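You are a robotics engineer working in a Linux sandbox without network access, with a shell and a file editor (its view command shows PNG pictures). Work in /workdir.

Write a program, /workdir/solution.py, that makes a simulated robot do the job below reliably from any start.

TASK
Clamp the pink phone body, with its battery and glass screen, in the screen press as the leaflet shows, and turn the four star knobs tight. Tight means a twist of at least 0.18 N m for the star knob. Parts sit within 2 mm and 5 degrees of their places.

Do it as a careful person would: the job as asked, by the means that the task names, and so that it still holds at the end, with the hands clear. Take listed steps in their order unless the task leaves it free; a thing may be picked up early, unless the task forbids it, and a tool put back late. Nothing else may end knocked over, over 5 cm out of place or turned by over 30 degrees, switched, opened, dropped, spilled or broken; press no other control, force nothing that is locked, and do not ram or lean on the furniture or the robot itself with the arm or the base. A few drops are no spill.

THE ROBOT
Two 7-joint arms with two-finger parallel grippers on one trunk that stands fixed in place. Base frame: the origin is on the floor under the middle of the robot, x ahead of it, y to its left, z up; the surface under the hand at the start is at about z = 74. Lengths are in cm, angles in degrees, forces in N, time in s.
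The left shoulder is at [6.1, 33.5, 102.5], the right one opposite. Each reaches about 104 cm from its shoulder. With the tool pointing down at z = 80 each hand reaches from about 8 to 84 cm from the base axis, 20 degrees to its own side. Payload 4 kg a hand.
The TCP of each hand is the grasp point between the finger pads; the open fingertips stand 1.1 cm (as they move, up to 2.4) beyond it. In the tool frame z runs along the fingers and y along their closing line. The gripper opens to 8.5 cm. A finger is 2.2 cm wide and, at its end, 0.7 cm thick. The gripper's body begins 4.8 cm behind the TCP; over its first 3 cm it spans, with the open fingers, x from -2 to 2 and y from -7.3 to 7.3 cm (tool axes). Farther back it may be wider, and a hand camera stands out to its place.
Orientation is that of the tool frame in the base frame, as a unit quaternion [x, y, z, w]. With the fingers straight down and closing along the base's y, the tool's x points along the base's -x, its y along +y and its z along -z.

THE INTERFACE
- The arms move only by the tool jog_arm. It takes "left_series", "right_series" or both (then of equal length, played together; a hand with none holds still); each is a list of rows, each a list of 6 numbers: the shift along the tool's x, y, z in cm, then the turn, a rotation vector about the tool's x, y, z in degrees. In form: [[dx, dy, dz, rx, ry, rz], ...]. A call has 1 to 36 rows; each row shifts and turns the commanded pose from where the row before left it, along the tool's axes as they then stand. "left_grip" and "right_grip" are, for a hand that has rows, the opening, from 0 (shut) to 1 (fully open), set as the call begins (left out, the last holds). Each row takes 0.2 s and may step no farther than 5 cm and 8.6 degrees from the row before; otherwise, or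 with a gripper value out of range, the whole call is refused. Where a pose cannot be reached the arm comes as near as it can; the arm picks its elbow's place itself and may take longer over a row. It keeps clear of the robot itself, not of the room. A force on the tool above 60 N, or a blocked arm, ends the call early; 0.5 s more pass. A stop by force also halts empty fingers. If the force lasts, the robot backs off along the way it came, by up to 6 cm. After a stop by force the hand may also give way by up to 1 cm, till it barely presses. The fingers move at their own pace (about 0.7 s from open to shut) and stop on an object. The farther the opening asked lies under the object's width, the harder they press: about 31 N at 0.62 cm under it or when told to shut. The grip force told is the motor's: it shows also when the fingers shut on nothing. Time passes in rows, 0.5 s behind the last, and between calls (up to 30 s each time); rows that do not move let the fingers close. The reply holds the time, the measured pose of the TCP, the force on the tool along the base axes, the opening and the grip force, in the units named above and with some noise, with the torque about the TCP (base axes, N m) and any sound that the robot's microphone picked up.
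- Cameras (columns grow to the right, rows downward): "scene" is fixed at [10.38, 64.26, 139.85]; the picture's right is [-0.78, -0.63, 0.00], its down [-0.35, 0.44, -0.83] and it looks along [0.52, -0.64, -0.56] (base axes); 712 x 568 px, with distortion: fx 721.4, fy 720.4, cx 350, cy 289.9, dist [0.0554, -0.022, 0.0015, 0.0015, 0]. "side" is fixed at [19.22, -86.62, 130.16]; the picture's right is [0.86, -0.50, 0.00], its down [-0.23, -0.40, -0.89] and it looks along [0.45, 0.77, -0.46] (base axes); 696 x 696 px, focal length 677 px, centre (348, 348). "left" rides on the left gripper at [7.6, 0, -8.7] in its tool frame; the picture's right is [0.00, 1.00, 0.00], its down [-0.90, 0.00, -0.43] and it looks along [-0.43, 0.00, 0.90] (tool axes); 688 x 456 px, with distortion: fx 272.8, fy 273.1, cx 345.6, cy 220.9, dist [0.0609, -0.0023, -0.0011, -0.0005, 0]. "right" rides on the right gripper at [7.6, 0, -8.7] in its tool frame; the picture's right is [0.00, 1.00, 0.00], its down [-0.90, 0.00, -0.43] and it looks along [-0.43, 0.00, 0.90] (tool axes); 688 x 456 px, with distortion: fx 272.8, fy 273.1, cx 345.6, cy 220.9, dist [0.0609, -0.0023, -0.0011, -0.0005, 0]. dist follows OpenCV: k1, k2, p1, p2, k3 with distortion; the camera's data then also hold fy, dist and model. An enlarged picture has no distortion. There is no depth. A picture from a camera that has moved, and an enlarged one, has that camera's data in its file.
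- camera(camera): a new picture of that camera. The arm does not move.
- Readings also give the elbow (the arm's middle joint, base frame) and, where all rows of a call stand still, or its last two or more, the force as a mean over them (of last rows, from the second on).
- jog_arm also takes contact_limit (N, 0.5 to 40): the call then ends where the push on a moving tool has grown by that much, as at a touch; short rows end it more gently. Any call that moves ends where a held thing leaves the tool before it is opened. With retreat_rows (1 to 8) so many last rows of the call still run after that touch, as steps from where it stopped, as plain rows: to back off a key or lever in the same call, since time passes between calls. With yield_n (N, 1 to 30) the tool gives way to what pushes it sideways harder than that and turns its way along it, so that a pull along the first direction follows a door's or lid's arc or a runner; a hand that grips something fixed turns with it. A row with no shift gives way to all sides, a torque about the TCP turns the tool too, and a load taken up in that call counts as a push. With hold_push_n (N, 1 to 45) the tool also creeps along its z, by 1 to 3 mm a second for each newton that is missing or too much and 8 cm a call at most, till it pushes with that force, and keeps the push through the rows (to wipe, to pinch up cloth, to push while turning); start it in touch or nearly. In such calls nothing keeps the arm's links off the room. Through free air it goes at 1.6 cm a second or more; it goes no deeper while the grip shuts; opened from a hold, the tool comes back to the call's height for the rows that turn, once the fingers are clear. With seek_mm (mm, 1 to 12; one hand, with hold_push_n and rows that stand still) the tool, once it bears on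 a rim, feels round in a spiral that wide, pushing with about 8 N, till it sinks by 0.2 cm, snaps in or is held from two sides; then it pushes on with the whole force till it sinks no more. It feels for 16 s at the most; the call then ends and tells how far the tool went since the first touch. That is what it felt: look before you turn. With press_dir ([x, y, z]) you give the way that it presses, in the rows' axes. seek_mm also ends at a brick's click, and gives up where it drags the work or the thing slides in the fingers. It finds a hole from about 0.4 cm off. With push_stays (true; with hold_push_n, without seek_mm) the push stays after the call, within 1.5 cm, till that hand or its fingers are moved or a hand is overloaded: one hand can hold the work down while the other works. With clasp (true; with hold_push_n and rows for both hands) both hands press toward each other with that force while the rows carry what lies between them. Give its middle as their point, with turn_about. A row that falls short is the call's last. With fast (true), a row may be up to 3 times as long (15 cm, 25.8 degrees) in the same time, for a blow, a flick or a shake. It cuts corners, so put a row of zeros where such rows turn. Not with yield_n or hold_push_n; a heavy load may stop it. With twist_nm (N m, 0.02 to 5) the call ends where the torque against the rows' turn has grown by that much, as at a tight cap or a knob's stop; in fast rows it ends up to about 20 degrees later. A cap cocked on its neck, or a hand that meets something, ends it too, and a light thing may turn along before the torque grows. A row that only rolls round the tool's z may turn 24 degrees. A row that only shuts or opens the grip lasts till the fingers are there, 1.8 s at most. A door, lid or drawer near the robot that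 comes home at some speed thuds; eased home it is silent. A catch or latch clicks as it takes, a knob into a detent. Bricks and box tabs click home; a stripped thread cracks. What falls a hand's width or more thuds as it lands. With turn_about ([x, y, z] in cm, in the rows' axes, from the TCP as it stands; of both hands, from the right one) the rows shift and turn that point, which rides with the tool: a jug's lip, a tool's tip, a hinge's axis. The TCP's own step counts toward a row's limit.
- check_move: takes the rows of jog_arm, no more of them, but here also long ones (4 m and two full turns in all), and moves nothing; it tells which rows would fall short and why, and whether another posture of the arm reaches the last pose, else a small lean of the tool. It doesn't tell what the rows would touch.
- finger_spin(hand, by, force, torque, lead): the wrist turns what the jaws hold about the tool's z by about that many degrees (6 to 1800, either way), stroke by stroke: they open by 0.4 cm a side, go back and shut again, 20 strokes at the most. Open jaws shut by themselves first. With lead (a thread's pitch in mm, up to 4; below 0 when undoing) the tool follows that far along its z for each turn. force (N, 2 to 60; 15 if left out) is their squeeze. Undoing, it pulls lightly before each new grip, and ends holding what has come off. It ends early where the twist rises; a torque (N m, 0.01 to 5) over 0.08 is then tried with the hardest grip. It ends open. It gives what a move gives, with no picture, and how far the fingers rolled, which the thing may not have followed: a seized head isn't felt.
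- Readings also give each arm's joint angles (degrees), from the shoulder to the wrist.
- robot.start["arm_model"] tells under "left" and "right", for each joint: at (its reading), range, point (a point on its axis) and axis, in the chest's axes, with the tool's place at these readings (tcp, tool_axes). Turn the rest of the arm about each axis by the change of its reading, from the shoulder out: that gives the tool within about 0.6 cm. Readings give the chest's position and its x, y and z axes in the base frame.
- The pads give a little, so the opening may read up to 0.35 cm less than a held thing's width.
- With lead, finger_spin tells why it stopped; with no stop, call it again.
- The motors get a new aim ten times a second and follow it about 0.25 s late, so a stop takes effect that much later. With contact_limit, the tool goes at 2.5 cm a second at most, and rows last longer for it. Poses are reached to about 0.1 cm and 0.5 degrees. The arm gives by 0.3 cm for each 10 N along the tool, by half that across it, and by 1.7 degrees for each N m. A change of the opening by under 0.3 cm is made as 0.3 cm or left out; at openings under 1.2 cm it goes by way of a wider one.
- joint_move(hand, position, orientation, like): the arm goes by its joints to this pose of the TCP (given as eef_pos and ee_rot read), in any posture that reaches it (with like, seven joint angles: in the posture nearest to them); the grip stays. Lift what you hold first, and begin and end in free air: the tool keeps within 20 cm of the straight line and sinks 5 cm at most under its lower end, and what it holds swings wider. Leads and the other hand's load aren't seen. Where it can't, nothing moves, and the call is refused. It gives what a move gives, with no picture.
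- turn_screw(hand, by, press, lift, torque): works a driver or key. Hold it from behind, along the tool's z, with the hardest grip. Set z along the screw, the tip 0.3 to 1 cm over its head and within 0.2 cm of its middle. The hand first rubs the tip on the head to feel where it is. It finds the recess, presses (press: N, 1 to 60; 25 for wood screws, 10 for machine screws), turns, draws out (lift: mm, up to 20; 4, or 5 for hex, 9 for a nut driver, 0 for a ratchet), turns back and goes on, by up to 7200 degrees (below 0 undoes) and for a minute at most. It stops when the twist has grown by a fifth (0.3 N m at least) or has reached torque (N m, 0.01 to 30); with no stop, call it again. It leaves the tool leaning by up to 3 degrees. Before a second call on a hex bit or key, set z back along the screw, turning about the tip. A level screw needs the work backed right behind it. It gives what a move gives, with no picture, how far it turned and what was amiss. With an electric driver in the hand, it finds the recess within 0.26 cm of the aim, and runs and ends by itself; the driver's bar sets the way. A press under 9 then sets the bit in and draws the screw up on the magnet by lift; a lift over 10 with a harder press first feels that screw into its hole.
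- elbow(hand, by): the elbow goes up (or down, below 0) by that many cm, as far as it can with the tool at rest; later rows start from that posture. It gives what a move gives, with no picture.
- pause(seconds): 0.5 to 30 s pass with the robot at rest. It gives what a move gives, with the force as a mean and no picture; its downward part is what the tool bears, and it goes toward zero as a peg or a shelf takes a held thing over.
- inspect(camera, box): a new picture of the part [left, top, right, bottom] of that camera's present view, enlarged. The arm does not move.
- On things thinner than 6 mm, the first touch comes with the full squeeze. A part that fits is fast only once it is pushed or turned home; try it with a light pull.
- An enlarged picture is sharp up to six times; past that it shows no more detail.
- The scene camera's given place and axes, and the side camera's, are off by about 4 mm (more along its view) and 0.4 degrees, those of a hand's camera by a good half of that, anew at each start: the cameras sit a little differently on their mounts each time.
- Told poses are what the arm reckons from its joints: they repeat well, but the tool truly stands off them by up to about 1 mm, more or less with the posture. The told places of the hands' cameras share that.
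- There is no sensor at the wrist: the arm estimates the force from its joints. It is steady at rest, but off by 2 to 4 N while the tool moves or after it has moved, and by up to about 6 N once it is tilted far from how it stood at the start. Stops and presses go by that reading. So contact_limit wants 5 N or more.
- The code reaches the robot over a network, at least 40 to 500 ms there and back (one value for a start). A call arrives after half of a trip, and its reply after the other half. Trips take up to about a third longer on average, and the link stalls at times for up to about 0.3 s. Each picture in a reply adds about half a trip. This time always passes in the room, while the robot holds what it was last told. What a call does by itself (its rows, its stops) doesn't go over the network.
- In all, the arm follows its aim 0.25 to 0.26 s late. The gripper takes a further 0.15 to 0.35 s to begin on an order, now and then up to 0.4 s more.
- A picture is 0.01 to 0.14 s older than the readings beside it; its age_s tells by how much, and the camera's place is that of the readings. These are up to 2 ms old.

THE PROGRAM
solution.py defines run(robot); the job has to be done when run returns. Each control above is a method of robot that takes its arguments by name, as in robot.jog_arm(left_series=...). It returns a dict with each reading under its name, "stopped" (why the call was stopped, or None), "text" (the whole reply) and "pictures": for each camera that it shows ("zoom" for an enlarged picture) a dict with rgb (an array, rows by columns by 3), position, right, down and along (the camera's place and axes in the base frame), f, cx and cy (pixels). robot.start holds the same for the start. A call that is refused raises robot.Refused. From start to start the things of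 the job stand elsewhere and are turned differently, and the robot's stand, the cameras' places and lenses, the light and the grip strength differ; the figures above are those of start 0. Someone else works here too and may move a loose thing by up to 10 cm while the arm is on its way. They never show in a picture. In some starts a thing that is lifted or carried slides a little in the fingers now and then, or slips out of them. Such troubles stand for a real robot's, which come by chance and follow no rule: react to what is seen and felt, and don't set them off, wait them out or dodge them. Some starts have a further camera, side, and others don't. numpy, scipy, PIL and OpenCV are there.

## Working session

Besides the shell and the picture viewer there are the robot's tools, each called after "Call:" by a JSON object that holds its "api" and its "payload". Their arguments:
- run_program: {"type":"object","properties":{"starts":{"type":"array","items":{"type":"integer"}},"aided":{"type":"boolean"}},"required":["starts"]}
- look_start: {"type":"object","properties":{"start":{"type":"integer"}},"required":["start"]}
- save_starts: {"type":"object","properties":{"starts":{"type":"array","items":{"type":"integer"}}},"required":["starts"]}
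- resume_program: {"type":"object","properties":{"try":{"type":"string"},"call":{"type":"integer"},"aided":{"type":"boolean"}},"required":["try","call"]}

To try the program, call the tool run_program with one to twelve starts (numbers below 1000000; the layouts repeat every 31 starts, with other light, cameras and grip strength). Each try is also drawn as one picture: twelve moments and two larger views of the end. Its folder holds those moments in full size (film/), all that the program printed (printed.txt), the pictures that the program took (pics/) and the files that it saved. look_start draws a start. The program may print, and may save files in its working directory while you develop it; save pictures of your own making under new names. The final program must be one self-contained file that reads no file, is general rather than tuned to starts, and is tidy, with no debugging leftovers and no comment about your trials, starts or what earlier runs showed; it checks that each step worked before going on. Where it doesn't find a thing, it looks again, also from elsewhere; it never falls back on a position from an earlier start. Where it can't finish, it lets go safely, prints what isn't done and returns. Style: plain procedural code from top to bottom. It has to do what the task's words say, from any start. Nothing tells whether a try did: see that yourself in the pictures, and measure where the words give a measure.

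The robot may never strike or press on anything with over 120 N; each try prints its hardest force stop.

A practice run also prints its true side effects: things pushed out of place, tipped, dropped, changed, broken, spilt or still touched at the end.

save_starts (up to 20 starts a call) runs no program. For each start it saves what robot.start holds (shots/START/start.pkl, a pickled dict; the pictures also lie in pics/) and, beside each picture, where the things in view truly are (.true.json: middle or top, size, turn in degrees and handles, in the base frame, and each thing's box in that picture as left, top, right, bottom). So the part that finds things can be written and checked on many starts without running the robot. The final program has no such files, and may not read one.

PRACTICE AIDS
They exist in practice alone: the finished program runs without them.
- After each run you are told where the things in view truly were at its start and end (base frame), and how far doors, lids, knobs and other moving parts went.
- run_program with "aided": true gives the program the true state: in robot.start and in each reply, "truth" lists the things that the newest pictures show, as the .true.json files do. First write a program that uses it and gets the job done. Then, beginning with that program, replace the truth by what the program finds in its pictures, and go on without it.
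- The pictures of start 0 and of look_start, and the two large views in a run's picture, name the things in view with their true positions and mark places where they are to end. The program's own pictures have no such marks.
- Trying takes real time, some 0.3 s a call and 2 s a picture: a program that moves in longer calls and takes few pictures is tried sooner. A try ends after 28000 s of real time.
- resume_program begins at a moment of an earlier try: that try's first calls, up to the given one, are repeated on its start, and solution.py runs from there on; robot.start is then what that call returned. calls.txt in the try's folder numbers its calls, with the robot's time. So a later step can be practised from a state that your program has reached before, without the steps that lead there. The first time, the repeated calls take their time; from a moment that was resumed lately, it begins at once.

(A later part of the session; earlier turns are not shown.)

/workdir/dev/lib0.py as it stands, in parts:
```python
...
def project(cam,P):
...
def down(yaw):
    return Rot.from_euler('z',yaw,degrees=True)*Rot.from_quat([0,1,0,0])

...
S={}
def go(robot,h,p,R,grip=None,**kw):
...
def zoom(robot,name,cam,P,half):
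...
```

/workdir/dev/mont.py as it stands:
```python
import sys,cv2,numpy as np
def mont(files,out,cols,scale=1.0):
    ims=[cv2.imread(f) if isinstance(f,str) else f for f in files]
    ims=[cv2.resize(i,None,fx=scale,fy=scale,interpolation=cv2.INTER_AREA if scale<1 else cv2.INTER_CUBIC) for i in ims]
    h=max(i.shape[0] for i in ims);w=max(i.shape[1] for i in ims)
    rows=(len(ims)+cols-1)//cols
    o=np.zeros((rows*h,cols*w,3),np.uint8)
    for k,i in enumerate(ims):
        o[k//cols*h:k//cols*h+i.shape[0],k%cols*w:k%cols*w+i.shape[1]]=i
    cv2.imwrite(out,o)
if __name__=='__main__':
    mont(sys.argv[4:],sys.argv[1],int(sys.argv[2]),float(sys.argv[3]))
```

View /workdir/view/a.png

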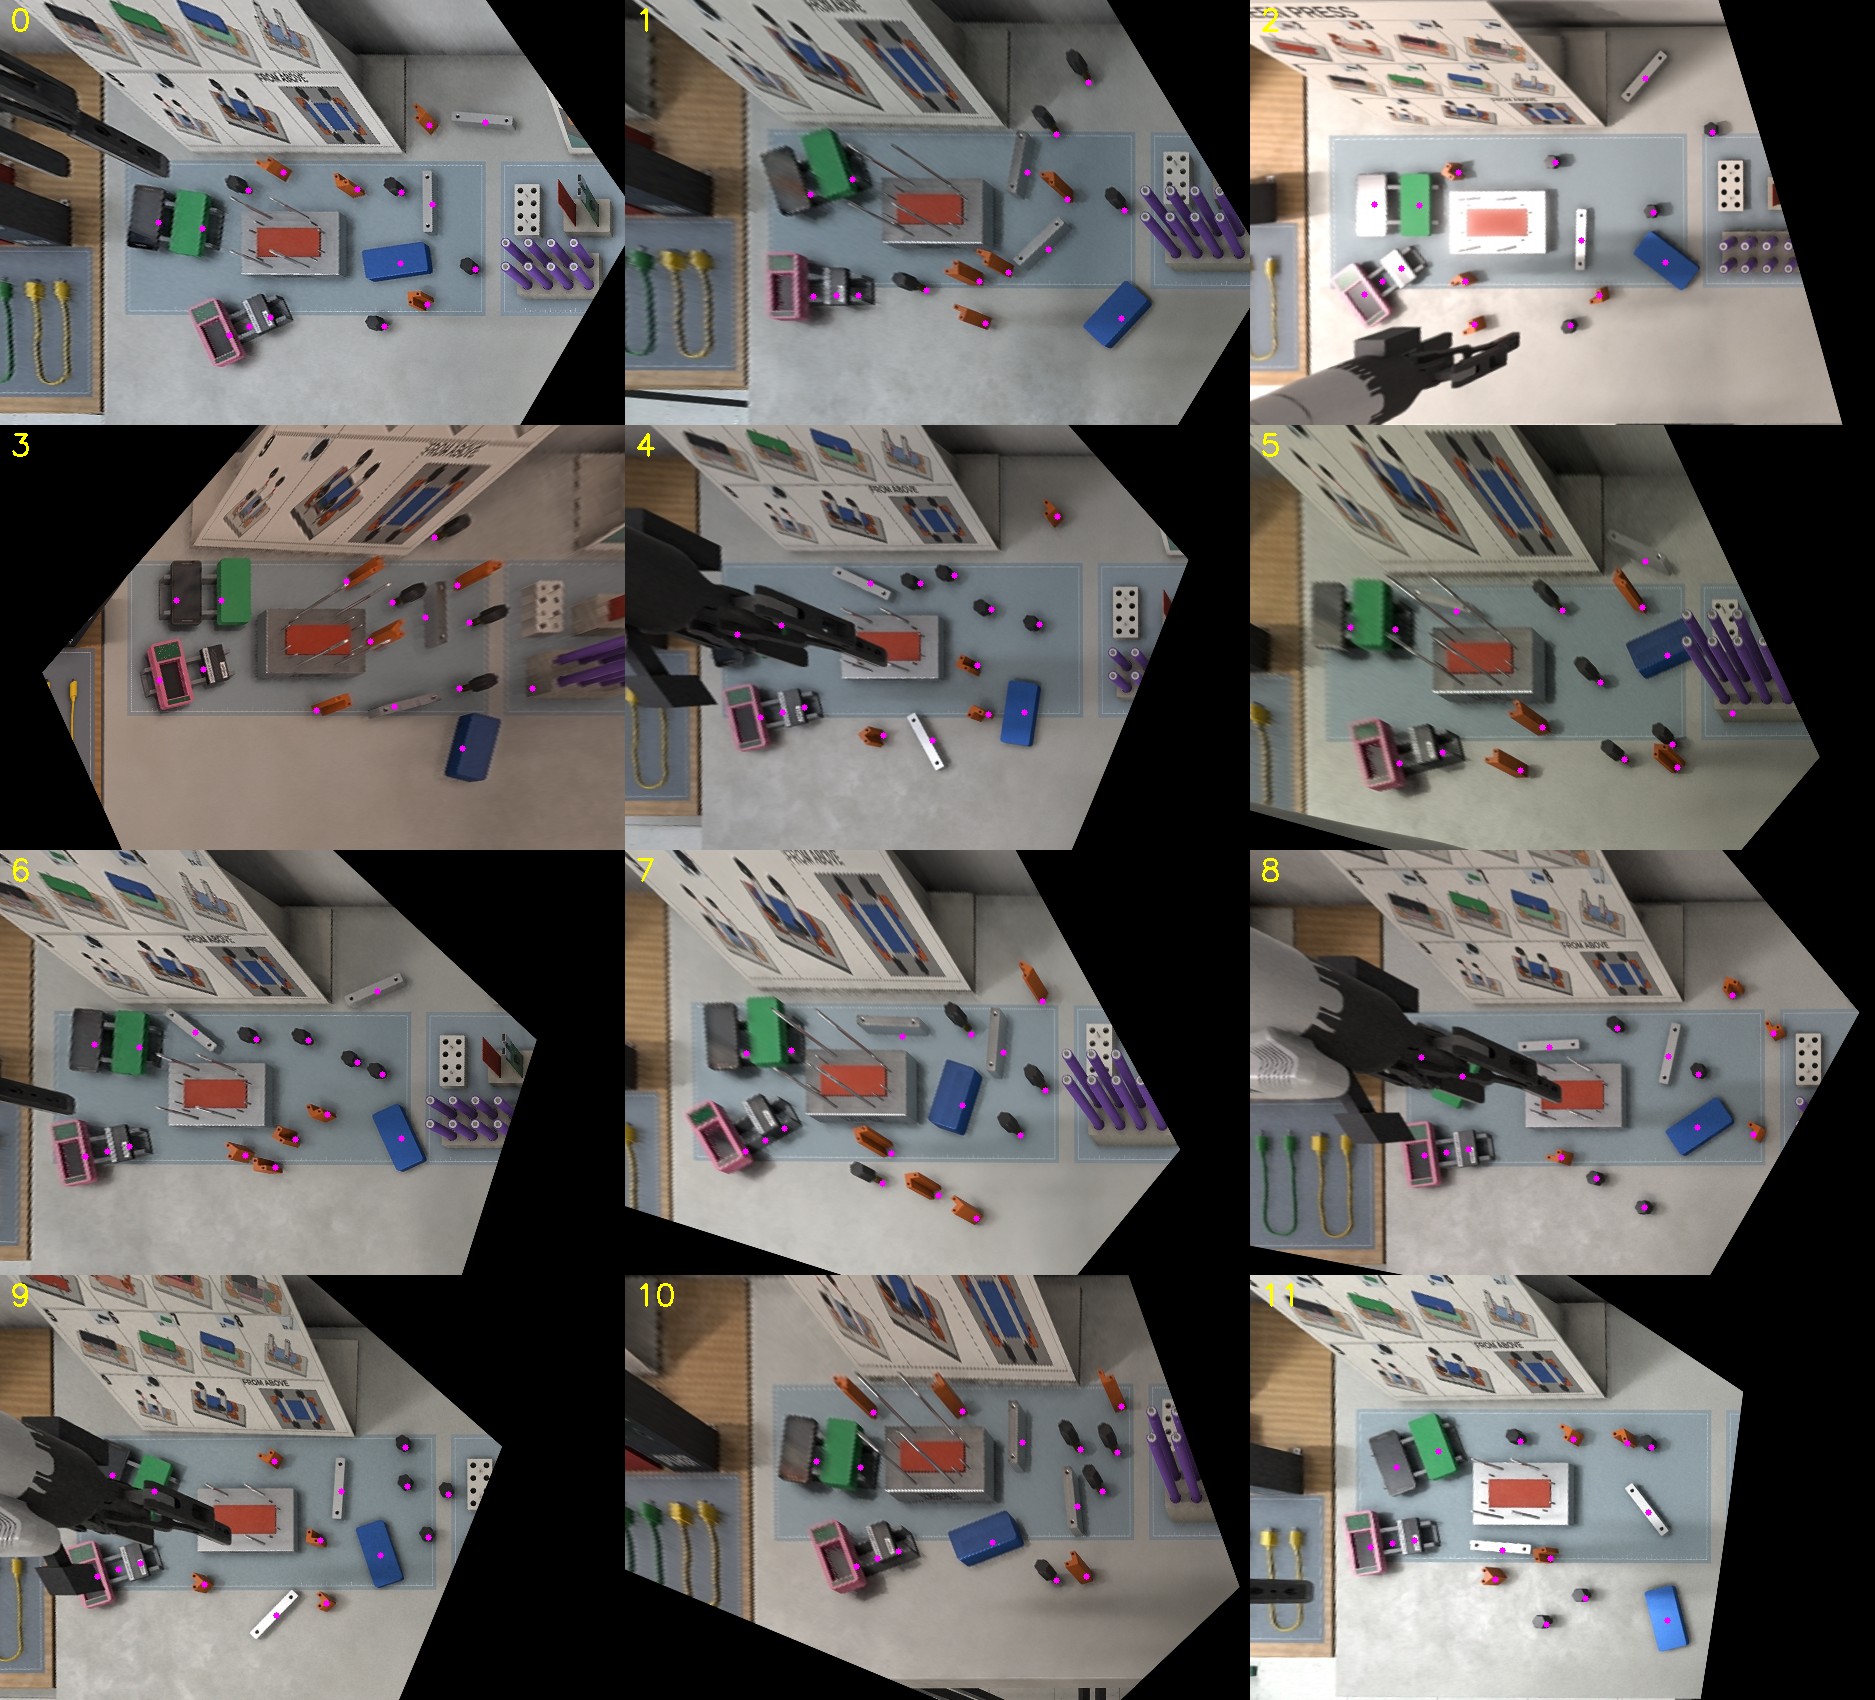

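```bash
cd /workdir; cat > dev/m1.py <<'E'
import sys;sys.path.insert(0,'dev')
from lib0 import *
from mont import mont
O=pickle.load(open('runs/004_start0/views.pkl','rb'))
def rect(cam,c,ex,ey,hx,hy,k,step=1):
    xs=np.arange(-hx,hx,1/k);ys=np.arange(hy,-hy,-1/k)
    X,Y=np.meshgrid(xs,ys)
    P=np.array(c)+X.reshape(-1,1)*ex+Y.reshape(-1,1)*ey
    uv=project(cam,P).reshape(*X.shape,2).astype(np.float32)
    o=cv2.remap(cam['rgb'][:,:,::-1].copy(),uv[...,0],uv[...,1],cv2.INTER_CUBIC)
    return o
def ray(cam,u,v):
    d=np.array(cam['right'])*(u-cam['cx'])/cam['f']+np.array(cam['down'])*(v-cam['cy'])/cam['f']+cam['along'];return np.array(cam['position']),d/np.linalg.norm(d)
def onz(n,u,v,z):
    o,d=ray(O[n],u,v);return o+d*(z-o[2])/d[2]
def tri(*obs):
    A=np.zeros((3,3));b=np.zeros(3)
    for n,u,v in obs:
        o,d=ray(O[n],u,v);M=np.eye(3)-np.outer(d,d);A+=M;b+=M@o
    return np.round(np.linalg.solve(A,b),2)
print('mat',tri(('base_top',152,132),('base_60',827-688,157)),tri(('base_top',536,131),('base_60',1236-688,158),('base_60b',1657-1376,77)),tri(('base_top',527,303),('base_60b',1863-1376,102)),tri(('base_top',162,303),('base_60b',1760-1376,291)))
print('studtop',tri(('base_top',204,52),('base_60',883-688,254)),tri(('base_top',486,50),('base_60',1184-688,254)),tri(('base_top',220,405),('base_60',933-688,375),('base_60b',1834-1376,376)),tri(('base_top',470,405),('base_60',1127-688,375),('base_60b',1917-1376,289)))
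print('pintop',tri(('base_top',127,159),('base_60',810-688,191)),tri(('base_top',561,159),('base_60',1252-688,191)),tri(('base_top',174,109),('base_60',847-688,163)),tri(('base_top',515,109),('base_60',1216-688,163)))
print('corner',tri(('base_top',615,395),('base_60b',2048-1376,17)),onz('base_top',39,20,75.2),onz('base_top',648,21,75.2))
def loc(n,pts,z,c,yaw):
    R=Rot.from_euler('z',yaw,degrees=True)
    print(n,[np.round(R.inv().apply(onz(n,u,v,z)-np.array([*c,z]))[:2],2).tolist() for u,v in pts])
loc('guide_top',[(1122-688,149),(971-688,321),(1189-688,359),(909-688,379),(902-688,268),(1075-688,257),(1063-688,87),(1171-688,80),(1093-688,149),(1151-688,149)],76.4,(49.2,-25.5),4)
loc('bar_top',[(1491-1376,676-452),(1961-1376,670-452),(1432-1376,676-452),(2021-1376,670-452),(1470-1376,676-452),(1512-1376,676-452),(1720-1376,629-452),(1720-1376,717-452)],75,(69.1,-26.4),-89)
loc('body_top',[(38,665-452),(649,668-452),(344,525-452),(344,811-452),(106,562-452),(461,566-452),(461,769-452),(107,767-452),(477,551-452),(624,552-452),(622,788-452),(475,786-452),(55,557-452),(99,558-452),(98,773-452)],75.7,(42.9,14.2),25)
loc('bat_top',[(1553-1376,573-452),(1891-1376,575-452),(1890-1376,767-452),(1552-1376,765-452),(1557-1376,576-452),(1887-1376,624-452),(1572-1376,706-452),(1722-1376,748-452)],75.4,(46.6,6),25)
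loc('glass_top',[(732-688,1120-904),(1333-688,1118-904),(1030-688,980-904),(1030-688,1261-904),(784-688,1001-904),(1280-688,1240-904),(763-688,1070-904),(763-688,1175-904),(1301-688,1066-904),(759-688,1120-904),(767-688,1120-904),(745-688,1120-904)],75.3,(65.5,28.4),-8)
c=O['knob_70']
o=rect(c,[71.6,-20.3,75],np.array([0,1,0]),np.array([0,0,1]),2,2,150)
for i in range(0,600,75):
    cv2.line(o,(i,0),(i,600),(0,255,255),1);cv2.line(o,(0,i),(600,i),(0,255,255),1)
o2=rect(O['knob_top'],[71.6,-20.3,76],np.array([0,1,0]),np.array([1,0,0]),2,2,150)
for i in range(0,600,75):
    cv2.line(o2,(i,0),(i,600),(0,255,255),1);cv2.line(o2,(0,i),(600,i),(0,255,255),1)
d=pickle.load(open('shots/0/start.pkl','rb'))
o3=rect(d['pictures']['side'],np.array(d['right_eef_pos'])+[0,0,10],np.array([-1,0,0]),np.array([0,0,1]),15,15,20)
for i in range(0,600,100):
    cv2.line(o3,(i,0),(i,600),(0,255,255),1);cv2.line(o3,(0,i),(600,i),(0,255,255),1)
mont([o,o2,o3],'view/a.png',3)
E
python dev/m1.py
```

```text
mat [57.52 -6.09 75.33] [57.63  6.01 75.28] [63.14  6.07 75.33] [63.18 -6.13 75.24]
studtop [55.54 -3.58 79.57] [55.51  3.5  79.6 ] [65.16 -3.6  79.55] [65.18  3.53 79.48]
pintop [58.34 -6.73 75.99] [58.35  6.62 75.98] [56.84 -5.22 76.04] [56.86  5.12 76.03]
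corner [66.48  9.41 75.06] [54.1887188  -9.38320007 75.2       ] [54.22029267  9.29310567 75.2       ]
guide_top [[-0.68, 0.83], [0.78, -0.64], [1.25, 1.31], [1.26, -1.23], [0.26, -1.23], [0.26, 0.34], [-1.28, 0.33], [-1.28, 1.31], [-0.7, 0.57], [-0.67, 1.09]]
bar_top [[0.16, 4.64], [0.14, -4.87], [0.18, 5.83], [0.12, -6.08], [0.16, 5.06], [0.15, 4.21], [1.04, -0.01], [-0.74, 0.02]]
body_top [[-6.15, 0.28], [6.06, 0.22], [-0.03, 3.07], [-0.03, -2.64], [-4.78, 2.34], [2.31, 2.25], [2.31, -1.8], [-4.77, -1.76], [2.63, 2.55], [5.56, 2.53], [5.53, -2.18], [2.59, -2.14], [-5.8, 2.44], [-4.92, 2.42], [-4.95, -1.88]]
bat_top [[-3.43, 2.19], [3.43, 2.15], [3.42, -1.75], [-3.45, -1.71], [-3.35, 2.13], [3.35, 1.15], [-3.04, -0.51], [0.0, -1.37]]
glass_top [[-6.09, 0.28], [6.07, 0.26], [-0.04, 3.08], [-0.07, -2.61], [-5.02, 2.68], [4.99, -2.2], [-5.46, 1.28], [-5.47, -0.84], [5.42, 1.31], [-5.54, 0.27], [-5.38, 0.27], [-5.83, 0.27]]
```

View /workdir/view/a.png

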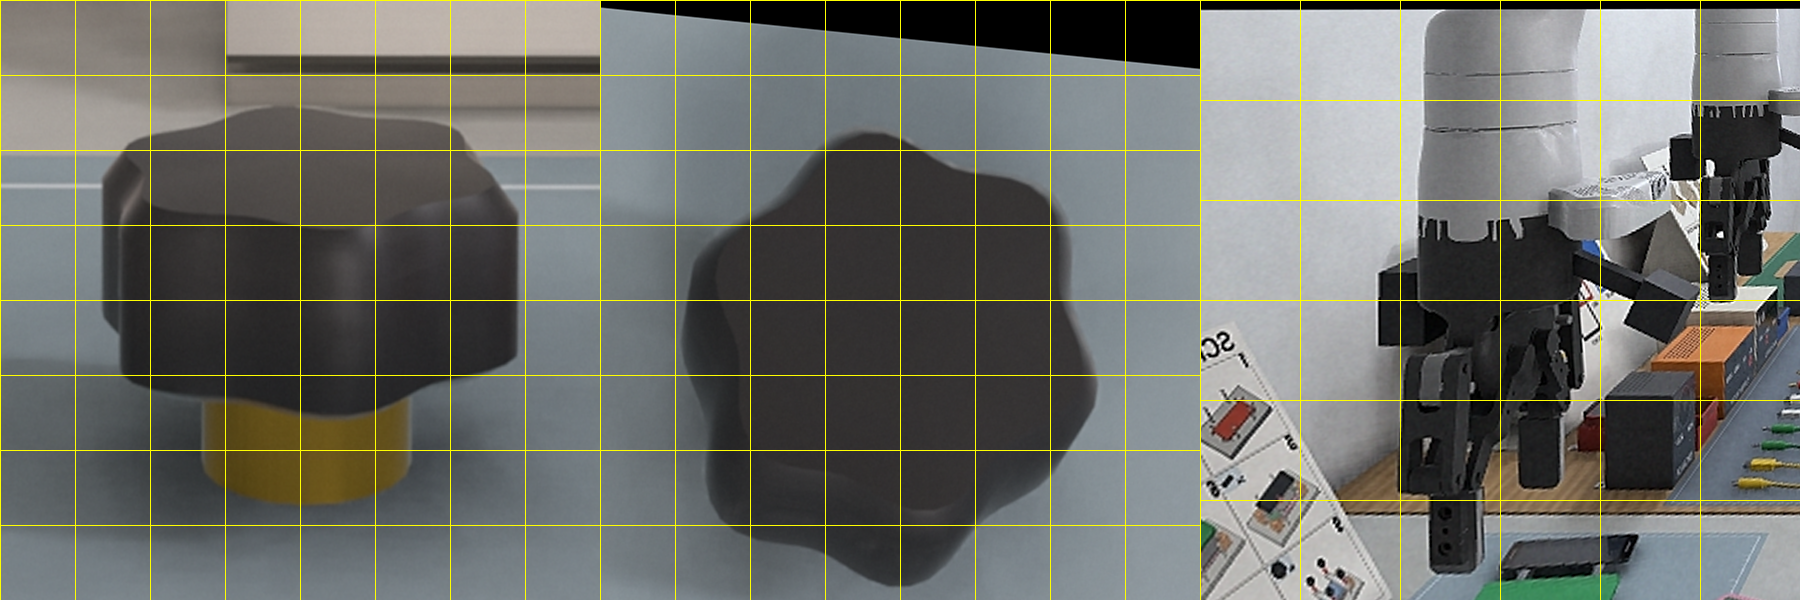

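```bash
cd /workdir; cat >> dev/lib0.py <<'E'
def fk(m,q):
    R=np.eye(3);t=np.zeros(3);ax=[];pt=[]
    for i in range(7):
        a=np.array(m['axis'][i]);a=a/np.linalg.norm(a);p=np.array(m['point'][i])
        ax.append(R@a);pt.append(R@p+t)
        Q=cv2.Rodrigues(a*np.radians(q[i]-m['at'][i]))[0]
        t=t+R@(p-Q@p);R=R@Q
    return R@np.array(m['tcp'])+t+[0,0,102.49],R@np.array(m['tool_axes']).T,np.array(ax),np.array(pt)+[0,0,102.49]
E
cat dev/lib0.py > solution.py; cat >> solution.py <<'E'
CAMP=np.array([7.6,0,-8.7])
OUT=[]
def rd(r): return {k:v for k,v in r.items() if k not in('pictures','text','truth')}
def view(robot,h,P,dist,tilt,yaw,half,name):
    R=down(yaw)*Rot.from_euler('y',25.5-tilt,degrees=True)
    al=R.apply([-0.4305,0,0.9026])
    p=np.array(P)-al*dist-R.apply(CAMP)
    go(robot,h,p,R);r=robot.pause(seconds=0.5);S['r']=r
    cam=robot.camera(camera=h)['pictures'][h]
    z=zoom(robot,h,cam,P,half)['pictures']['zoom']
    OUT.append((name,h,z,rd(r)))
def run(robot):
    S['r']=robot.start
    B={44.48:(60.5,0),53.76:(65.5,10),44.23:(70.5,-5)}[robot.start['left_eef_pos'][0]]
    go(robot,'right',[38,-42,105],down(0))
    for h in ('left','right'):
        s=1 if h=='left' else -1
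        if B[1]==0:
            for i in range(4): go(robot,h,[58,5*s,88],down(30))
            for d in ([0,0,0],[0,0,0],[.03,0,0],[.03,0,0],[.03,0,0],[-.03,0,0],[-.03,0,0],[-.03,0,0],[0,.03,0],[0,.03,0],[0,-.06,0],[0,0,1],[0,0,1],[0,0,-2]):
                r=robot.jog_arm(**{h+'_series':[d+[0,0,0]]});S['r']=r
                print(d,r[h+'_eef_pos'],r[h+'_ee_rot'],r[h+'_contact_force'],r[h+'_ft_torque'],r['clock'])
            for i in range(3):
                r=robot.pause(seconds=1);print('pause',r[h+'_eef_pos'],r[h+'_ee_rot'],r[h+'_contact_force'],r[h+'_ft_torque'],r['clock'])
            p,R,_,_=fk(robot.start['arm_model'][h],r[h+'_joint angles']);print('fk',p,Rot.from_matrix(R).as_quat())
            print(robot.check_move(**{h+'_series':[[-40,0,0,0,0,0]]}))
        for dist,tilt,yaw,half in ((30,35,30,9),(22,45,30,8),(21,25.5,90,10),(30,25.5,135,10),(21,25.5,180,7),(21,0,180,7),(21,25.5,270,10),(21,25.5,225,9),(21,25.5,135,9),(21,25.5,60,9)):
            view(robot,h,[*B,75.4],dist,tilt,yaw,half,'base')
        go(robot,h,[42,20*s,100],down(60))
        for g in (1,.68,.47,.3,.2,0,1):
            r=go(robot,h,[38,25*s,95],down(0),grip=g);r=robot.pause(seconds=1.0)
            OUT.append(('fingers',h,robot.inspect(camera=h,box=[180,200,510,420])['pictures']['zoom'],rd(r)))
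        t=time.time()
        r=robot.joint_move(hand=h,position=[38,42*s,105],orientation=down(90).as_quat().tolist(),like=[-15*s,10,0,90,0,80,90]);S['r']=r
        print(r['text'][:700],time.time()-t)
    pickle.dump((B,robot.start['arm_model'],OUT),open('cal.pkl','wb'))
E
```

```text
(no output)
```

Call:
{"api": "run_program", "payload": {"starts": [0,2,10], "aided": true}}

```text
start 0: the program ran to its end; ended at 203 s after 171 calls; force stops 0; side effects: none; picture: runs/005_start0/film.png
truly, at the start (base frame, cm): corner guide middle [84.9, -25.9, 75.2], turned -129.0 degrees; corner guide middle [75.4, 3.4, 75.2], turned 148.0 degrees; corner guide middle [72.1, -11.4, 75.2], turned 104.0 degrees; corner guide middle [49.2, -25.5, 75.2], turned 4.0 degrees; pink phone body middle [42.9, 14.2, 75.3], turned 25.0 degrees; slim battery middle [46.6, 6.0, 75.2], turned 25.0 degrees; glass screen middle [65.5, 28.4, 75.1], turned -8.0 degrees; foam pad middle [64.3, 19.5, 75.3], turned -8.0 degrees; pressure plate middle [57.4, -20.0, 74.5], turned -81.0 degrees; cross bar middle [69.1, -26.4, 74.5], turned -89.0 degrees; cross bar middle [85.5, -37.1, 74.5], turned -4.0 degrees; star knob middle [71.9, 10.3, 75.0], turned 109.0 degrees; star knob middle [56.1, -35.0, 75.0], turned 80.0 degrees; star knob middle [44.8, -16.8, 75.0], turned 60.0 degrees; star knob middle [71.6, -20.3, 75.0], turned 20.0 degrees; parts rest middle [44.7, 10.1, 74.5], turned -65.0 degrees
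truly, at the end (base frame, cm): corner guide middle [84.9, -25.9, 75.2], turned -129.0 degrees; corner guide middle [75.4, 3.4, 75.2], turned 148.0 degrees; corner guide middle [72.1, -11.4, 75.2], turned 104.0 degrees; corner guide middle [49.2, -25.5, 75.2], turned 4.0 degrees; pink phone body middle [42.9, 14.2, 75.3], turned 25.0 degrees; slim battery middle [46.6, 6.0, 75.2], turned 25.0 degrees; glass screen middle [65.5, 28.4, 75.1], turned -8.0 degrees; foam pad middle [64.3, 19.5, 75.3], turned -8.0 degrees; pressure plate middle [57.4, -20.0, 74.5], turned -81.0 degrees; cross bar middle [69.1, -26.4, 74.5], turned -89.0 degrees; cross bar middle [85.5, -37.1, 74.5], turned -4.0 degrees; star knob middle [71.9, 10.3, 75.0], turned 109.0 degrees; star knob middle [56.1, -35.0, 75.0], turned 80.0 degrees; star knob middle [44.8, -16.8, 75.0], turned 60.0 degrees; star knob middle [71.6, -20.3, 75.0], turned 20.0 degrees; purple cell middle [52.4, -46.5, 77.6], turned -90.0 degrees
5.65] -> [60.58, 1.48, 85.73] [0.08 0.24 0.16] None [0.0, 0.1, 2.3] [11.4, 81.3, -98.5, 51.1, 88.3, 101.9, 26.4] 149.6 [] 2.6
go right [61.52  1.02 85.65] -> [61.46, 1.04, 85.63] [ 0.04 -0.11  0.44] None [1.5, 0.7, 0.1] [11.6, 81.0, -97.5, 49.0, 87.9, 101.6, -16.8] 153.5 [] 1.2
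go right [61.52 -1.02 85.65] -> [61.58, -1.09, 85.62] [-0.04 -0.11  0.13] None [2.9, 0.7, 1.1] [8.3, 80.0, -95.2, 52.5, 85.1, 100.3, -106.8] 158.5 [] 1.7
go right [59.78 -1.25 85.65] -> [59.79, -1.2, 85.74] [0.2  0.11 0.1 ] None [0.7, 0.3, 0.5] [11.0, 62.2, -53.3, 58.1, 46.6, 78.4, -175.2] 163.7 [] 1.9
go right [ 42 -20 100] -> [41.94, -20.06, 100.01] [ 0.16 -0.04  0.1 ] None [2.4, 1.8, 2.6] [-10.5, 16.8, -39.0, 99.7, 11.5, 67.4, -151.8] 167.9 [] 1.4
go right [ 38 -25  95] -> [37.95, -25.03, 94.97] [ 0.11  0.34 -0.23] None [1.9, 0.3, 2.0] [63.4, 14.7, 60.8, 116.3, -15.2, 57.6, -174.9] 171.0 [] 2.0
go right [ 38 -25  95] -> [38.06, -24.95, 95.01] [-0.23 -0.11  0.34] None [3.4, -1.4, 2.5] [64.9, 15.0, 63.0, 116.6, -16.2, 57.4, -174.2] 174.4 [] 0.8
go right [ 38 -25  95] -> [38.0, -25.03, 95.01] [ 0.23  0.   -0.11] None [2.5, -1.8, 1.9] [66.3, 15.5, 64.7, 116.5, -16.4, 57.7, -173.4] 177.9 [] 0.8
go right [ 38 -25  95] -> [38.0, -25.03, 95.0] [ 0.23  0.   -0.11] None [2.9, -1.1, 1.7] [67.4, 16.1, 66.5, 116.6, -17.3, 58.0, -172.4] 181.4 [] 0.8
go right [ 38 -25  95] -> [38.03, -24.89, 95.02] [-0.23 -0.11 -0.11] None [0.3, 1.6, 1.4] [68.1, 16.5, 67.6, 116.6, -18.2, 58.2, -171.4] 184.9 [] 0.8
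go right [ 38 -25  95] -> [38.0, -25.01, 95.0] [-0.23 -0.11 -0.11] None [3.2, -0.3, 0.4] [69.8, 17.6, 70.9, 116.7, -19.8, 58.8, -169.2] 188.5 [] 0.9
go right [ 38 -25  95] -> [37.92, -25.04, 95.03] [0.   0.34 0.34] None [1.2, -1.8, 2.3] [70.7, 18.7, 72.8, 116.5, -20.8, 59.8, -168.3] 191.9 [] 1.1
clock: 203.0
left_eef_pos: [38.03, 41.98, 104.99]
left_ee_rot: [-0.707, 0.707, -0.001, 0.0]
left_contact_force: [0.0, 0.3, -0.7]
left_ft_torque: [-0.04, 0.29, -0.16]
left_gripper_width: 8.47
left_finger_force: 0.1
left_joint angles: [-20.1, 4.2, -4.4, 101.5, 0.2, 74.2, 105.7]
left_elbow: [8.7, 34.5, 144.39]
right_eef_pos: [38.02, -42.02, 105.04]
right_ee_rot: [-0.706, 0.708, 0.002, 0.0]
right_contact_force: [1.4, -1.5, 0.9]
right_ft_torque: [0.09, 0.31, -0.07]
right_gripper_width: 8.51
right_finger_force: 0.0
right_joint angles: [39.9, 53.3, 123.0, 102.8, -44.5, 107.2, -8.9]
right_elbow: [33.09, -12.3, 127.2]
chest position: [-0.01, -0.0, 102.49]
chest axes: [[1.0, 0.0, 0.0], [0.0, 1.0, 0.0] 4.425601959228516

start 2: the program ran to its end; ended at 144 s after 127 calls; force stops 0; side effects: none; picture: runs/005_start2/film.png
truly, at the start (base frame, cm): corner guide middle [45.1, 15.2, 75.2], turned -165.0 degrees; corner guide middle [53.7, 17.0, 75.2], turned -45.0 degrees; corner guide middle [75.6, 18.4, 75.2], turned 59.0 degrees; corner guide middle [51.0, -9.8, 75.2], turned -170.0 degrees; pink phone body middle [51.1, 37.1, 75.3], turned 36.0 degrees; slim battery middle [56.4, 29.8, 75.2], turned 36.0 degrees; glass screen middle [69.1, 35.1, 75.1], turned -1.0 degrees; foam pad middle [69.0, 26.1, 75.3], turned -1.0 degrees; pressure plate middle [57.6, -23.0, 74.5], turned 52.0 degrees; cross bar middle [62.0, -6.2, 74.5], turned -92.0 degrees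; cross bar middle [94.3, -19.0, 74.5], turned 49.0 degrees; star knob middle [44.9, -4.0, 75.0], turned -175.0 degrees; star knob middle [77.4, -1.0, 75.0], turned 52.0 degrees; star knob middle [67.6, -20.6, 75.0], turned -123.0 degrees; star knob middle [83.6, -32.4, 75.0], turned -151.0 degrees; parts rest middle [53.8, 33.5, 74.5], turned -54.0 degrees
truly, at the end (base frame, cm): corner guide middle [45.1, 15.2, 75.2], turned -165.0 degrees; corner guide middle [53.7, 17.0, 75.2], turned -45.0 degrees; corner guide middle [75.6, 18.4, 75.2], turned 59.0 degrees; corner guide middle [51.0, -9.8, 75.2], turned -170.0 degrees; pink phone body middle [51.1, 37.1, 75.3], turned 36.0 degrees; slim battery middle [56.4, 29.8, 75.2], turned 36.0 degrees; glass screen middle [69.1, 35.1, 75.1], turned -1.0 degrees; foam pad middle [69.0, 26.1, 75.3], turned -1.0 degrees; pressure plate middle [57.6, -23.0, 74.5], turned 52.0 degrees; cross bar middle [62.0, -6.2, 74.5], turned -92.0 degrees; cross bar middle [94.3, -19.0, 74.5], turned 49.0 degrees; star knob middle [44.9, -4.0, 75.0], turned -175.0 degrees; star knob middle [77.4, -1.0, 75.0], turned 52.0 degrees; star knob middle [67.6, -20.6, 75.0], turned -123.0 degrees; star knob middle [83.6, -32.4, 75.0], turned -151.0 degrees; purple cell middle [57.4, -40.5, 77.6], turned -90.0 degrees
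 -1.4  -31.53] None [-0.1, -0.1, 1.2] [37.5, 80.1, -88.3, 2.0, 90.4, 98.0, 82.4] 91.3 [] 2.5
go right [66.52 11.02 85.65] -> [64.95, 10.48, 85.53] [-3.030e+00  5.000e-02 -6.503e+01] None [-1.1, 0.7, 1.1] [37.4, 80.1, -90.0, 1.8, 92.0, 98.0, 71.1] 94.4 [] 1.2
go right [66.52  8.98 85.65] -> [65.06, 10.11, 85.43] [  -1.89    3.03 -120.02] None [-0.3, 1.7, 0.1] [37.7, 80.2, -102.3, 1.1, 104.5, 98.4, 36.6] 98.8 [] 2.0
go right [64.78  8.75 85.65] -> [64.72, 8.8, 85.67] [ 0.05 -0.77 20.99] None [1.9, 0.7, -0.1] [31.2, 80.5, -98.1, 12.1, 95.8, 100.1, 175.6] 104.6 [] 2.6
go right [ 42 -20 100] -> [41.96, -19.98, 100.02] [-0.04 -0.16  0.25] None [0.4, 0.9, -0.4] [-25.4, 62.4, -112.0, 99.3, 58.3, 104.5, 156.2] 109.5 [] 2.0
go right [ 38 -25  95] -> [37.98, -24.91, 94.9] [-0.11 -0.11 -0.23] None [0.8, 0.5, 3.2] [-39.7, 54.4, -102.9, 113.7, 52.6, 86.1, 103.3] 111.7 [] 1.2
go right [ 38 -25  95] -> [38.07, -25.08, 95.05] [ 0.   -0.11 -0.11] None [0.6, 1.7, 0.2] [-39.9, 54.4, -103.1, 113.5, 52.6, 86.3, 103.6] 115.5 [] 1.2
go right [ 38 -25  95] -> [37.94, -25.02, 94.97] [0.11 0.23 0.34] None [-0.3, 1.0, 1.7] [-39.7, 54.3, -102.8, 113.4, 52.3, 86.3, 103.1] 118.5 [] 0.7
go right [ 38 -25  95] -> [37.94, -25.02, 94.96] [ 0.11  0.23 -0.11] None [-0.3, 0.9, 1.4] [-39.7, 54.4, -102.8, 113.4, 52.4, 86.4, 103.5] 121.6 [] 0.7
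go right [ 38 -25  95] -> [38.04, -24.98, 95.08] [ 0.   -0.34 -0.11] None [-0.7, 1.0, 0.6] [-39.9, 54.2, -103.1, 113.6, 52.6, 86.2, 103.4] 124.7 [] 0.7
go right [ 38 -25  95] -> [38.04, -24.99, 94.97] [ 0.11  0.23 -0.11] None [-1.0, 1.1, 0.1] [-39.6, 54.4, -102.7, 113.3, 52.5, 86.4, 103.6] 127.7 [] 0.8
go right [ 38 -25  95] -> [38.0, -25.04, 95.05] [ 0.   -0.23  0.34] None [-1.2, 1.6, 0.3] [-40.0, 54.1, -103.0, 113.7, 52.5, 86.0, 103.0] 131.0 [] 0.9
clock: 143.5
left_eef_pos: [38.03, 42.0, 104.96]
left_ee_rot: [-0.706, 0.708, 0.001, -0.001]
left_contact_force: [-0.5, 0.0, -0.3]
left_ft_torque: [0.02, -0.09, -0.04]
left_gripper_width: 8.53
left_finger_force: 0.0
left_joint angles: [-29.5, 4.8, -14.9, 101.1, 1.4, 74.4, 104.3]
left_elbow: [8.7, 35.11, 144.4]
right_eef_pos: [38.03, -42.01, 105.02]
right_ee_rot: [0.708, -0.707, 0.001, 0.002]
right_contact_force: [1.2, 1.9, 0.6]
right_ft_torque: [-0.31, 0.12, 0.1]
right_gripper_width: 8.53
right_finger_force: 0.2
right_joint angles: [40.2, 53.5, 123.3, 103.0, -44.6, 107.1, -8.5]
right_elbow: [33.1, -12.1, 127.11]
chest position: [-0.0, 0.0, 102.47]
chest axes: [[1.0, 0.0, 0.0], [0.0, 1.0, 0.0 6.062376499176025

start 10: the program ran to its end; ended at 190 s after 127 calls; force stops 0; side effects: none; picture: runs/005_start10/film.png
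truly, at the start (base frame, cm): corner guide middle [82.4, 10.4, 75.2], turned -92.0 degrees; corner guide middle [82.7, -7.4, 75.2], turned -152.0 degrees; corner guide middle [83.8, -39.2, 75.2], turned 110.0 degrees; corner guide middle [49.7, -32.3, 75.2], turned -164.0 degrees; pink phone body middle [51.7, 13.8, 75.3], turned 20.0 degrees; slim battery middle [54.8, 5.3, 75.2], turned 20.0 degrees; glass screen middle [72.8, 21.8, 75.1], turned -8.0 degrees; foam pad middle [71.5, 12.9, 75.3], turned -8.0 degrees; pressure plate middle [56.5, -13.4, 74.5], turned 111.0 degrees; cross bar middle [76.4, -19.5, 74.5], turned 89.0 degrees; cross bar middle [63.7, -30.5, 74.5], turned -84.0 degrees; star knob middle [66.8, -35.5, 75.0], turned -116.0 degrees; star knob middle [49.0, -26.3, 75.0], turned -116.0 degrees; star knob middle [75.1, -31.0, 75.0], turned 105.0 degrees; star knob middle [74.6, -38.4, 75.0], turned 99.0 degrees; parts rest middle [53.3, 9.5, 74.5], turned -70.0 degrees
truly, at the end (base frame, cm): corner guide middle [82.4, 10.4, 75.2], turned -92.0 degrees; corner guide middle [82.7, -7.4, 75.2], turned -152.0 degrees; corner guide middle [83.8, -39.2, 75.2], turned 110.0 degrees; corner guide middle [49.7, -32.3, 75.2], turned -164.0 degrees; pink phone body middle [51.7, 13.8, 75.3], turned 20.0 degrees; slim battery middle [54.8, 5.3, 75.2], turned 20.0 degrees; glass screen middle [72.8, 21.8, 75.1], turned -8.0 degrees; foam pad middle [71.5, 12.9, 75.3], turned -8.0 degrees; pressure plate middle [56.5, -13.4, 74.5], turned 111.0 degrees; cross bar middle [76.4, -19.5, 74.5], turned 89.0 degrees; cross bar middle [63.7, -30.5, 74.5], turned -84.0 degrees; star knob middle [66.8, -35.5, 75.0], turned -116.0 degrees; star knob middle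 [49.0, -26.3, 75.0], turned -116.0 degrees; star knob middle [75.1, -31.0, 75.0], turned 105.0 degrees; star knob middle [74.6, -38.4, 75.0], turned 99.0 degrees; yellow lead middle [50.8, 44.0, 74.2]
, -3.64, 85.63] [ 0.32 -0.    0.49] None [-0.2, 0.7, -0.4] [17.4, 80.0, -92.3, 18.4, 88.8, 100.5, 53.5] 127.0 [] 2.9
go right [71.52 -3.98 85.65] -> [71.63, -3.99, 85.74] [ 0.02  0.26 -0.13] None [-0.6, 0.3, -0.1] [19.4, 79.6, -87.9, 12.1, 85.7, 99.6, 13.4] 131.8 [] 1.2
go right [71.52 -6.02 85.65] -> [71.49, -5.98, 85.62] [0.03 0.36 0.28] None [-0.6, 0.6, -0.4] [14.4, 79.6, -89.8, 21.0, 86.4, 99.5, -80.9] 137.8 [] 1.8
go right [69.78 -6.25 85.65] -> [69.76, -6.29, 85.61] [-0.07  0.36 -0.  ] None [0.1, 0.9, -1.4] [10.4, 79.3, -90.1, 30.6, 84.6, 99.5, -161.5] 143.6 [] 1.7
go right [ 42 -20 100] -> [42.01, -20.02, 99.98] [-0.04 -0.16  0.1 ] None [-1.0, 0.6, 0.3] [-21.4, 21.2, -55.3, 99.4, 18.4, 68.9, -158.9] 149.5 [] 1.8
go right [ 38 -25  95] -> [37.91, -24.9, 94.99] [ 0.11 -0.11 -0.23] None [-0.6, 1.7, -0.1] [64.8, 14.5, 61.9, 116.7, -15.2, 57.2, -175.1] 152.8 [] 1.8
go right [ 38 -25  95] -> [38.06, -25.04, 95.0] [0.11 0.   0.34] None [-1.1, 1.7, 0.1] [64.7, 15.0, 62.6, 116.4, -15.7, 57.5, -174.7] 157.0 [] 1.0
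go right [ 38 -25  95] -> [38.04, -25.0, 95.03] [-0.34  0.11 -0.23] None [-0.9, 1.5, -0.2] [65.7, 15.6, 64.6, 116.4, -17.1, 58.0, -172.4] 161.2 [] 0.9
go right [ 38 -25  95] -> [37.99, -25.0, 94.99] [0.11 0.   0.34] None [-0.5, 2.0, -1.0] [68.2, 16.5, 67.7, 116.6, -17.9, 58.2, -172.0] 165.4 [] 0.9
go right [ 38 -25  95] -> [37.99, -25.01, 94.99] [ 0.11  0.   -0.23] None [-0.5, 2.0, -0.7] [69.1, 17.2, 69.4, 116.6, -18.8, 58.6, -170.3] 169.5 [] 0.9
go right [ 38 -25  95] -> [38.0, -25.01, 94.98] [ 0.11  0.   -0.23] None [-0.1, 1.8, -0.7] [70.0, 17.9, 71.0, 116.6, -19.8, 59.0, -169.2] 173.6 [] 1.0
go right [ 38 -25  95] -> [37.98, -24.99, 95.02] [-0.23  0.11  0.23] None [-0.2, 1.7, -1.0] [71.1, 18.8, 73.2, 116.6, -21.1, 59.6, -167.9] 177.8 [] 0.9
clock: 189.5
left_eef_pos: [38.02, 41.99, 105.05]
left_ee_rot: [0.708, -0.707, 0.001, 0.001]
left_contact_force: [0.7, 0.6, 2.1]
left_ft_torque: [-0.06, 0.25, -0.03]
left_gripper_width: 8.53
left_finger_force: 0.0
left_joint angles: [-22.1, 4.3, -6.6, 101.4, 0.4, 74.4, 105.4]
left_elbow: [8.59, 34.61, 144.4]
right_eef_pos: [38.02, -42.06, 105.0]
right_ee_rot: [0.708, -0.707, -0.001, -0.001]
right_contact_force: [-1.5, -0.1, -1.3]
right_ft_torque: [-0.09, -0.28, -0.2]
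right_gripper_width: 8.53
right_finger_force: 0.1
right_joint angles: [39.8, 53.5, 123.3, 103.1, -44.7, 107.3, -8.2]
right_elbow: [33.21, -12.31, 127.1]
chest position: [-0.0, -0.0, 102.47]
chest axes: [[1.0, 0.0, 0.0], [0.0, 1. 4.800063848495483
```

```bash
cd /workdir; head -36 runs/005_start0/printed.txt | cut -c1-600
```

```text
go right [ 38 -42 105] -> [37.95, -41.97, 105.0] [-0.23 -0.23  0.11] None [1.5, 1.4, 1.2] [-77.0, 36.6, -100.8, 100.3, 35.8, 87.7, 152.1] 1.5 [] 0.9
go left [58  5 88] -> [57.98, 5.07, 88.09] [ 0.03 -0.11 -0.16] None [0.5, 1.0, -0.3] [20.4, 47.1, -16.0, 67.5, 12.8, 66.9, 113.2] 4.1 [] 1.6
go left [58  5 88] -> [58.07, 4.95, 87.93] [ 0.03 -0.11 -0.16] None [-0.6, 0.4, -0.1] [20.5, 47.4, -16.0, 67.3, 12.8, 66.8, 113.2] 5.8 [] 0.9
go left [58  5 88] -> [57.92, 4.96, 88.04] [0.05 0.25 0.34] None [0.0, 0.7, -0.8] [20.3, 47.4, -16.3, 67.2, 12.7, 67.2, 113.8] 6.7 [] 0.8
go left [58  5 88] -> [58.02, 5.01, 87.94] [ 0.06 -0.22 -0.27] None [-1.3, 0.1, 0.1] [20.5, 47.3, -15.9, 67.5, 12.9, 66.8, 113.1] 7.7 [] 0.5
[0, 0, 0] [58.03, 5.03, 88.01] [-0.26, 0.965, 0.0, 0.001] [-1.4, 0.8, 0.0] [-0.08, -0.15, -0.07] 8.6
[0, 0, 0] [58.03, 5.03, 88.0] [-0.26, 0.965, 0.0, 0.001] [-1.3, 0.9, -0.1] [-0.09, -0.15, -0.06] 9.5
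[0.03, 0, 0] [58.03, 5.03, 88.01] [-0.26, 0.965, 0.0, 0.001] [-1.3, 0.8, -0.1] [-0.08, -0.17, -0.06] 10.4
[0.03, 0, 0] [58.03, 5.03, 88.0] [-0.26, 0.965, 0.0, 0.001] [-1.2, 0.8, -0.2] [-0.06, -0.13, -0.08] 11.3
[0.03, 0, 0] [57.94, 4.96, 88.03] [-0.26, 0.965, 0.0, 0.001] [-1.1, 0.1, 0.2] [0.03, -0.08, -0.11] 12.3
[-0.03, 0, 0] [57.94, 4.98, 88.01] [-0.26, 0.965, 0.0, 0.001] [-1.1, 0.3, 0.2] [0.01, -0.08, -0.1] 13.2
[-0.03, 0, 0] [58.02, 5.05, 88.01] [-0.26, 0.965, 0.0, 0.001] [-0.9, -0.1, -0.7] [0.05, -0.16, -0.14] 14.1
[-0.03, 0, 0] [58.01, 5.04, 88.01] [-0.26, 0.965, 0.0, 0.001] [-0.9, -0.1, -0.6] [0.06, -0.15, -0.14] 15.0
[0, 0.03, 0] [58.01, 5.04, 88.01] [-0.26, 0.965, 0.0, 0.001] [-1.1, -0.2, -0.9] [0.06, -0.18, -0.15] 16.0
[0, 0.03, 0] [57.95, 5.12, 87.96] [-0.26, 0.965, 0.0, 0.001] [-0.1, -0.1, -0.5] [0.06, 0.06, -0.14] 16.9
[0, -0.06, 0] [58.03, 5.03, 88.01] [-0.26, 0.965, 0.0, 0.001] [-0.4, -0.2, -0.3] [0.01, 0.03, -0.12] 17.8
[0, 0, 1] [57.99, 5.04, 86.97] [-0.26, 0.965, 0.0, 0.001] [-0.9, 0.3, -0.7] [-0.07, -0.04, -0.06] 18.7
[0, 0, 1] [57.99, 5.09, 86.0] [-0.26, 0.965, 0.0, 0.001] [-0.8, 0.5, 0.0] [-0.23, 0.06, 0.02] 19.7
[0, 0, -2] [58.06, 5.01, 88.04] [-0.26, 0.965, 0.0, 0.001] [0.1, 1.1, 0.2] [-0.21, 0.12, -0.15] 20.8
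pause [58.06, 5.02, 88.02] [-0.26, 0.965, 0.0, 0.001] [0.0, 0.9, 0.0] [-0.23, 0.09, -0.16] 22.5
pause [58.06, 5.02, 88.02] [-0.26, 0.965, 0.0, 0.001] [0.3, 1.1, 0.0] [-0.24, 0.15, -0.19] 24.2
pause [58.06, 5.02, 88.02] [-0.26, 0.965, 0.0, 0.001] [0.1, 1.0, 0.0] [-0.24, 0.09, -0.18] 25.9
fk [58.09120071  5.08135255 88.10068708] [-2.61529513e-01  9.65194483e-01  9.73134319e-05  1.38340307e-03]
{'stopped': None, 'text': 'left hand would fall short: row 1 (row 1: joint 4 at its end (1 is at the shoulder); short by 19.7 cm and 0.0 degrees; no clear posture reaches the last pose from here)', 'left hand would fall short': 'row 1 (row 1: joint 4 at its end (1 is at the shoulder); short by 19.7 cm and 0.0 degrees; no clear posture reaches the last pose from here)', 'truth': [{'name': 'corner guide', 'centre': [84.9, -25.9, 75.2], 'size': [2.6, 2.6, 2.4], 'yaw': -129.0, 'tilt': 0, 'foot_top_z': [74.0, 76.4]}, {'name': 'corner guide', 'centre': [75.4, 3.4, 75.2], 'size': [2.6, 2.6, 2.4], 'ya
go left [53.33 -4.14 92.65] -> [53.26, -4.13, 92.58] [-0.31  0.04  0.03] None [0.3, 0.6, 1.1] [37.3, 43.8, -11.1, 65.2, 18.0, 70.2, 98.7] 27.6 [] 0.8
go left [55.75 -2.74 85.29] -> [55.82, -2.87, 85.36] [0.34 0.15 0.21] None [0.3, 0.2, 0.9] [42.1, 47.6, -5.2, 73.9, 27.2, 56.3, 89.9] 30.7 [] 0.7
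go left [60.5  -1.44 85.65] -> [60.56, -1.44, 85.58] [ 0.08 -0.08 -0.16] None [-1.3, 0.4, -0.5] [31.1, 55.6, -2.9, 52.6, 2.6, 71.9, 56.4] 35.1 [] 1.4
go left [64.26 -3.76 93.78] -> [64.18, -3.72, 93.75] [-0.04 -0.11 -0.23] None [-1.4, 1.2, -0.5] [33.0, 63.1, 5.2, 21.0, -4.6, 96.0, 13.7] 39.0 [] 1.1
go left [61.94 -0.   85.65] -> [61.97, 0.01, 85.7] [ 0.11  0.23 -0.34] None [-1.3, 0.2, 0.3] [35.7, 56.2, 13.8, 51.6, -11.8, 73.3, -24.8] 42.9 [] 1.1
go left [57.39  0.   85.28] -> [57.4, 0.01, 85.27] [-0.42 -0.09 -0.21] None [1.5, -0.6, -0.9] [57.3, 42.2, 27.3, 93.2, -5.1, 27.6, -35.6] 46.5 [] 1.2
go left [60.5   1.44 85.65] -> [60.42, 1.35, 85.65] [-0.24 -0.08 -0.16] None [-0.4, -1.1, -0.8] [45.9, 56.2, 38.6, 59.2, -32.7, 74.0, -102.0] 51.6 [] 1.9
go left [61.52  1.02 85.65] -> [61.61, 1.08, 85.66] [0.21 0.09 0.08] None [-0.5, 0.8, 0.2] [41.5, 56.7, 30.2, 54.6, -25.7, 74.5, -61.3] 55.4 [] 1.1
go left [61.52 -1.02 85.65] -> [61.46, -1.02, 85.65] [ 0.11 -0.04  0.03] None [-0.1, 0.7, -0.5] [35.8, 56.3, 11.5, 51.0, -9.9, 73.4, 18.5] 60.5 [] 1.9
go left [59.78 -1.25 85.65] -> [59.78, -1.13, 85.63] [ 0.14  0.21 -0.  ] None [-0.1, 0.2, -0.2] [30.6, 54.1, -4.0, 55.7, 3.3, 70.1, 86.0] 65.2 [] 1.4
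go left [ 42  20 100] -> [42.13, 19.98, 100.07] [ 0.14  0.21 -0.1 ] None [-1.7, -0.1, -0.1] [14.1, 13.3, -6.8, 100.1, 1.5, 66.6, 98.7] 70.0 [] 1.6
go left [38 25 95] -> [38.01, 25.02, 95.07] [-0.11  0.11  0.23] None [-0.1, 0.7, -0.4] [1.1, 10.7, -14.8, 114.4, 3.3, 55.5, 162.6] 72.3 [] 1.1
```

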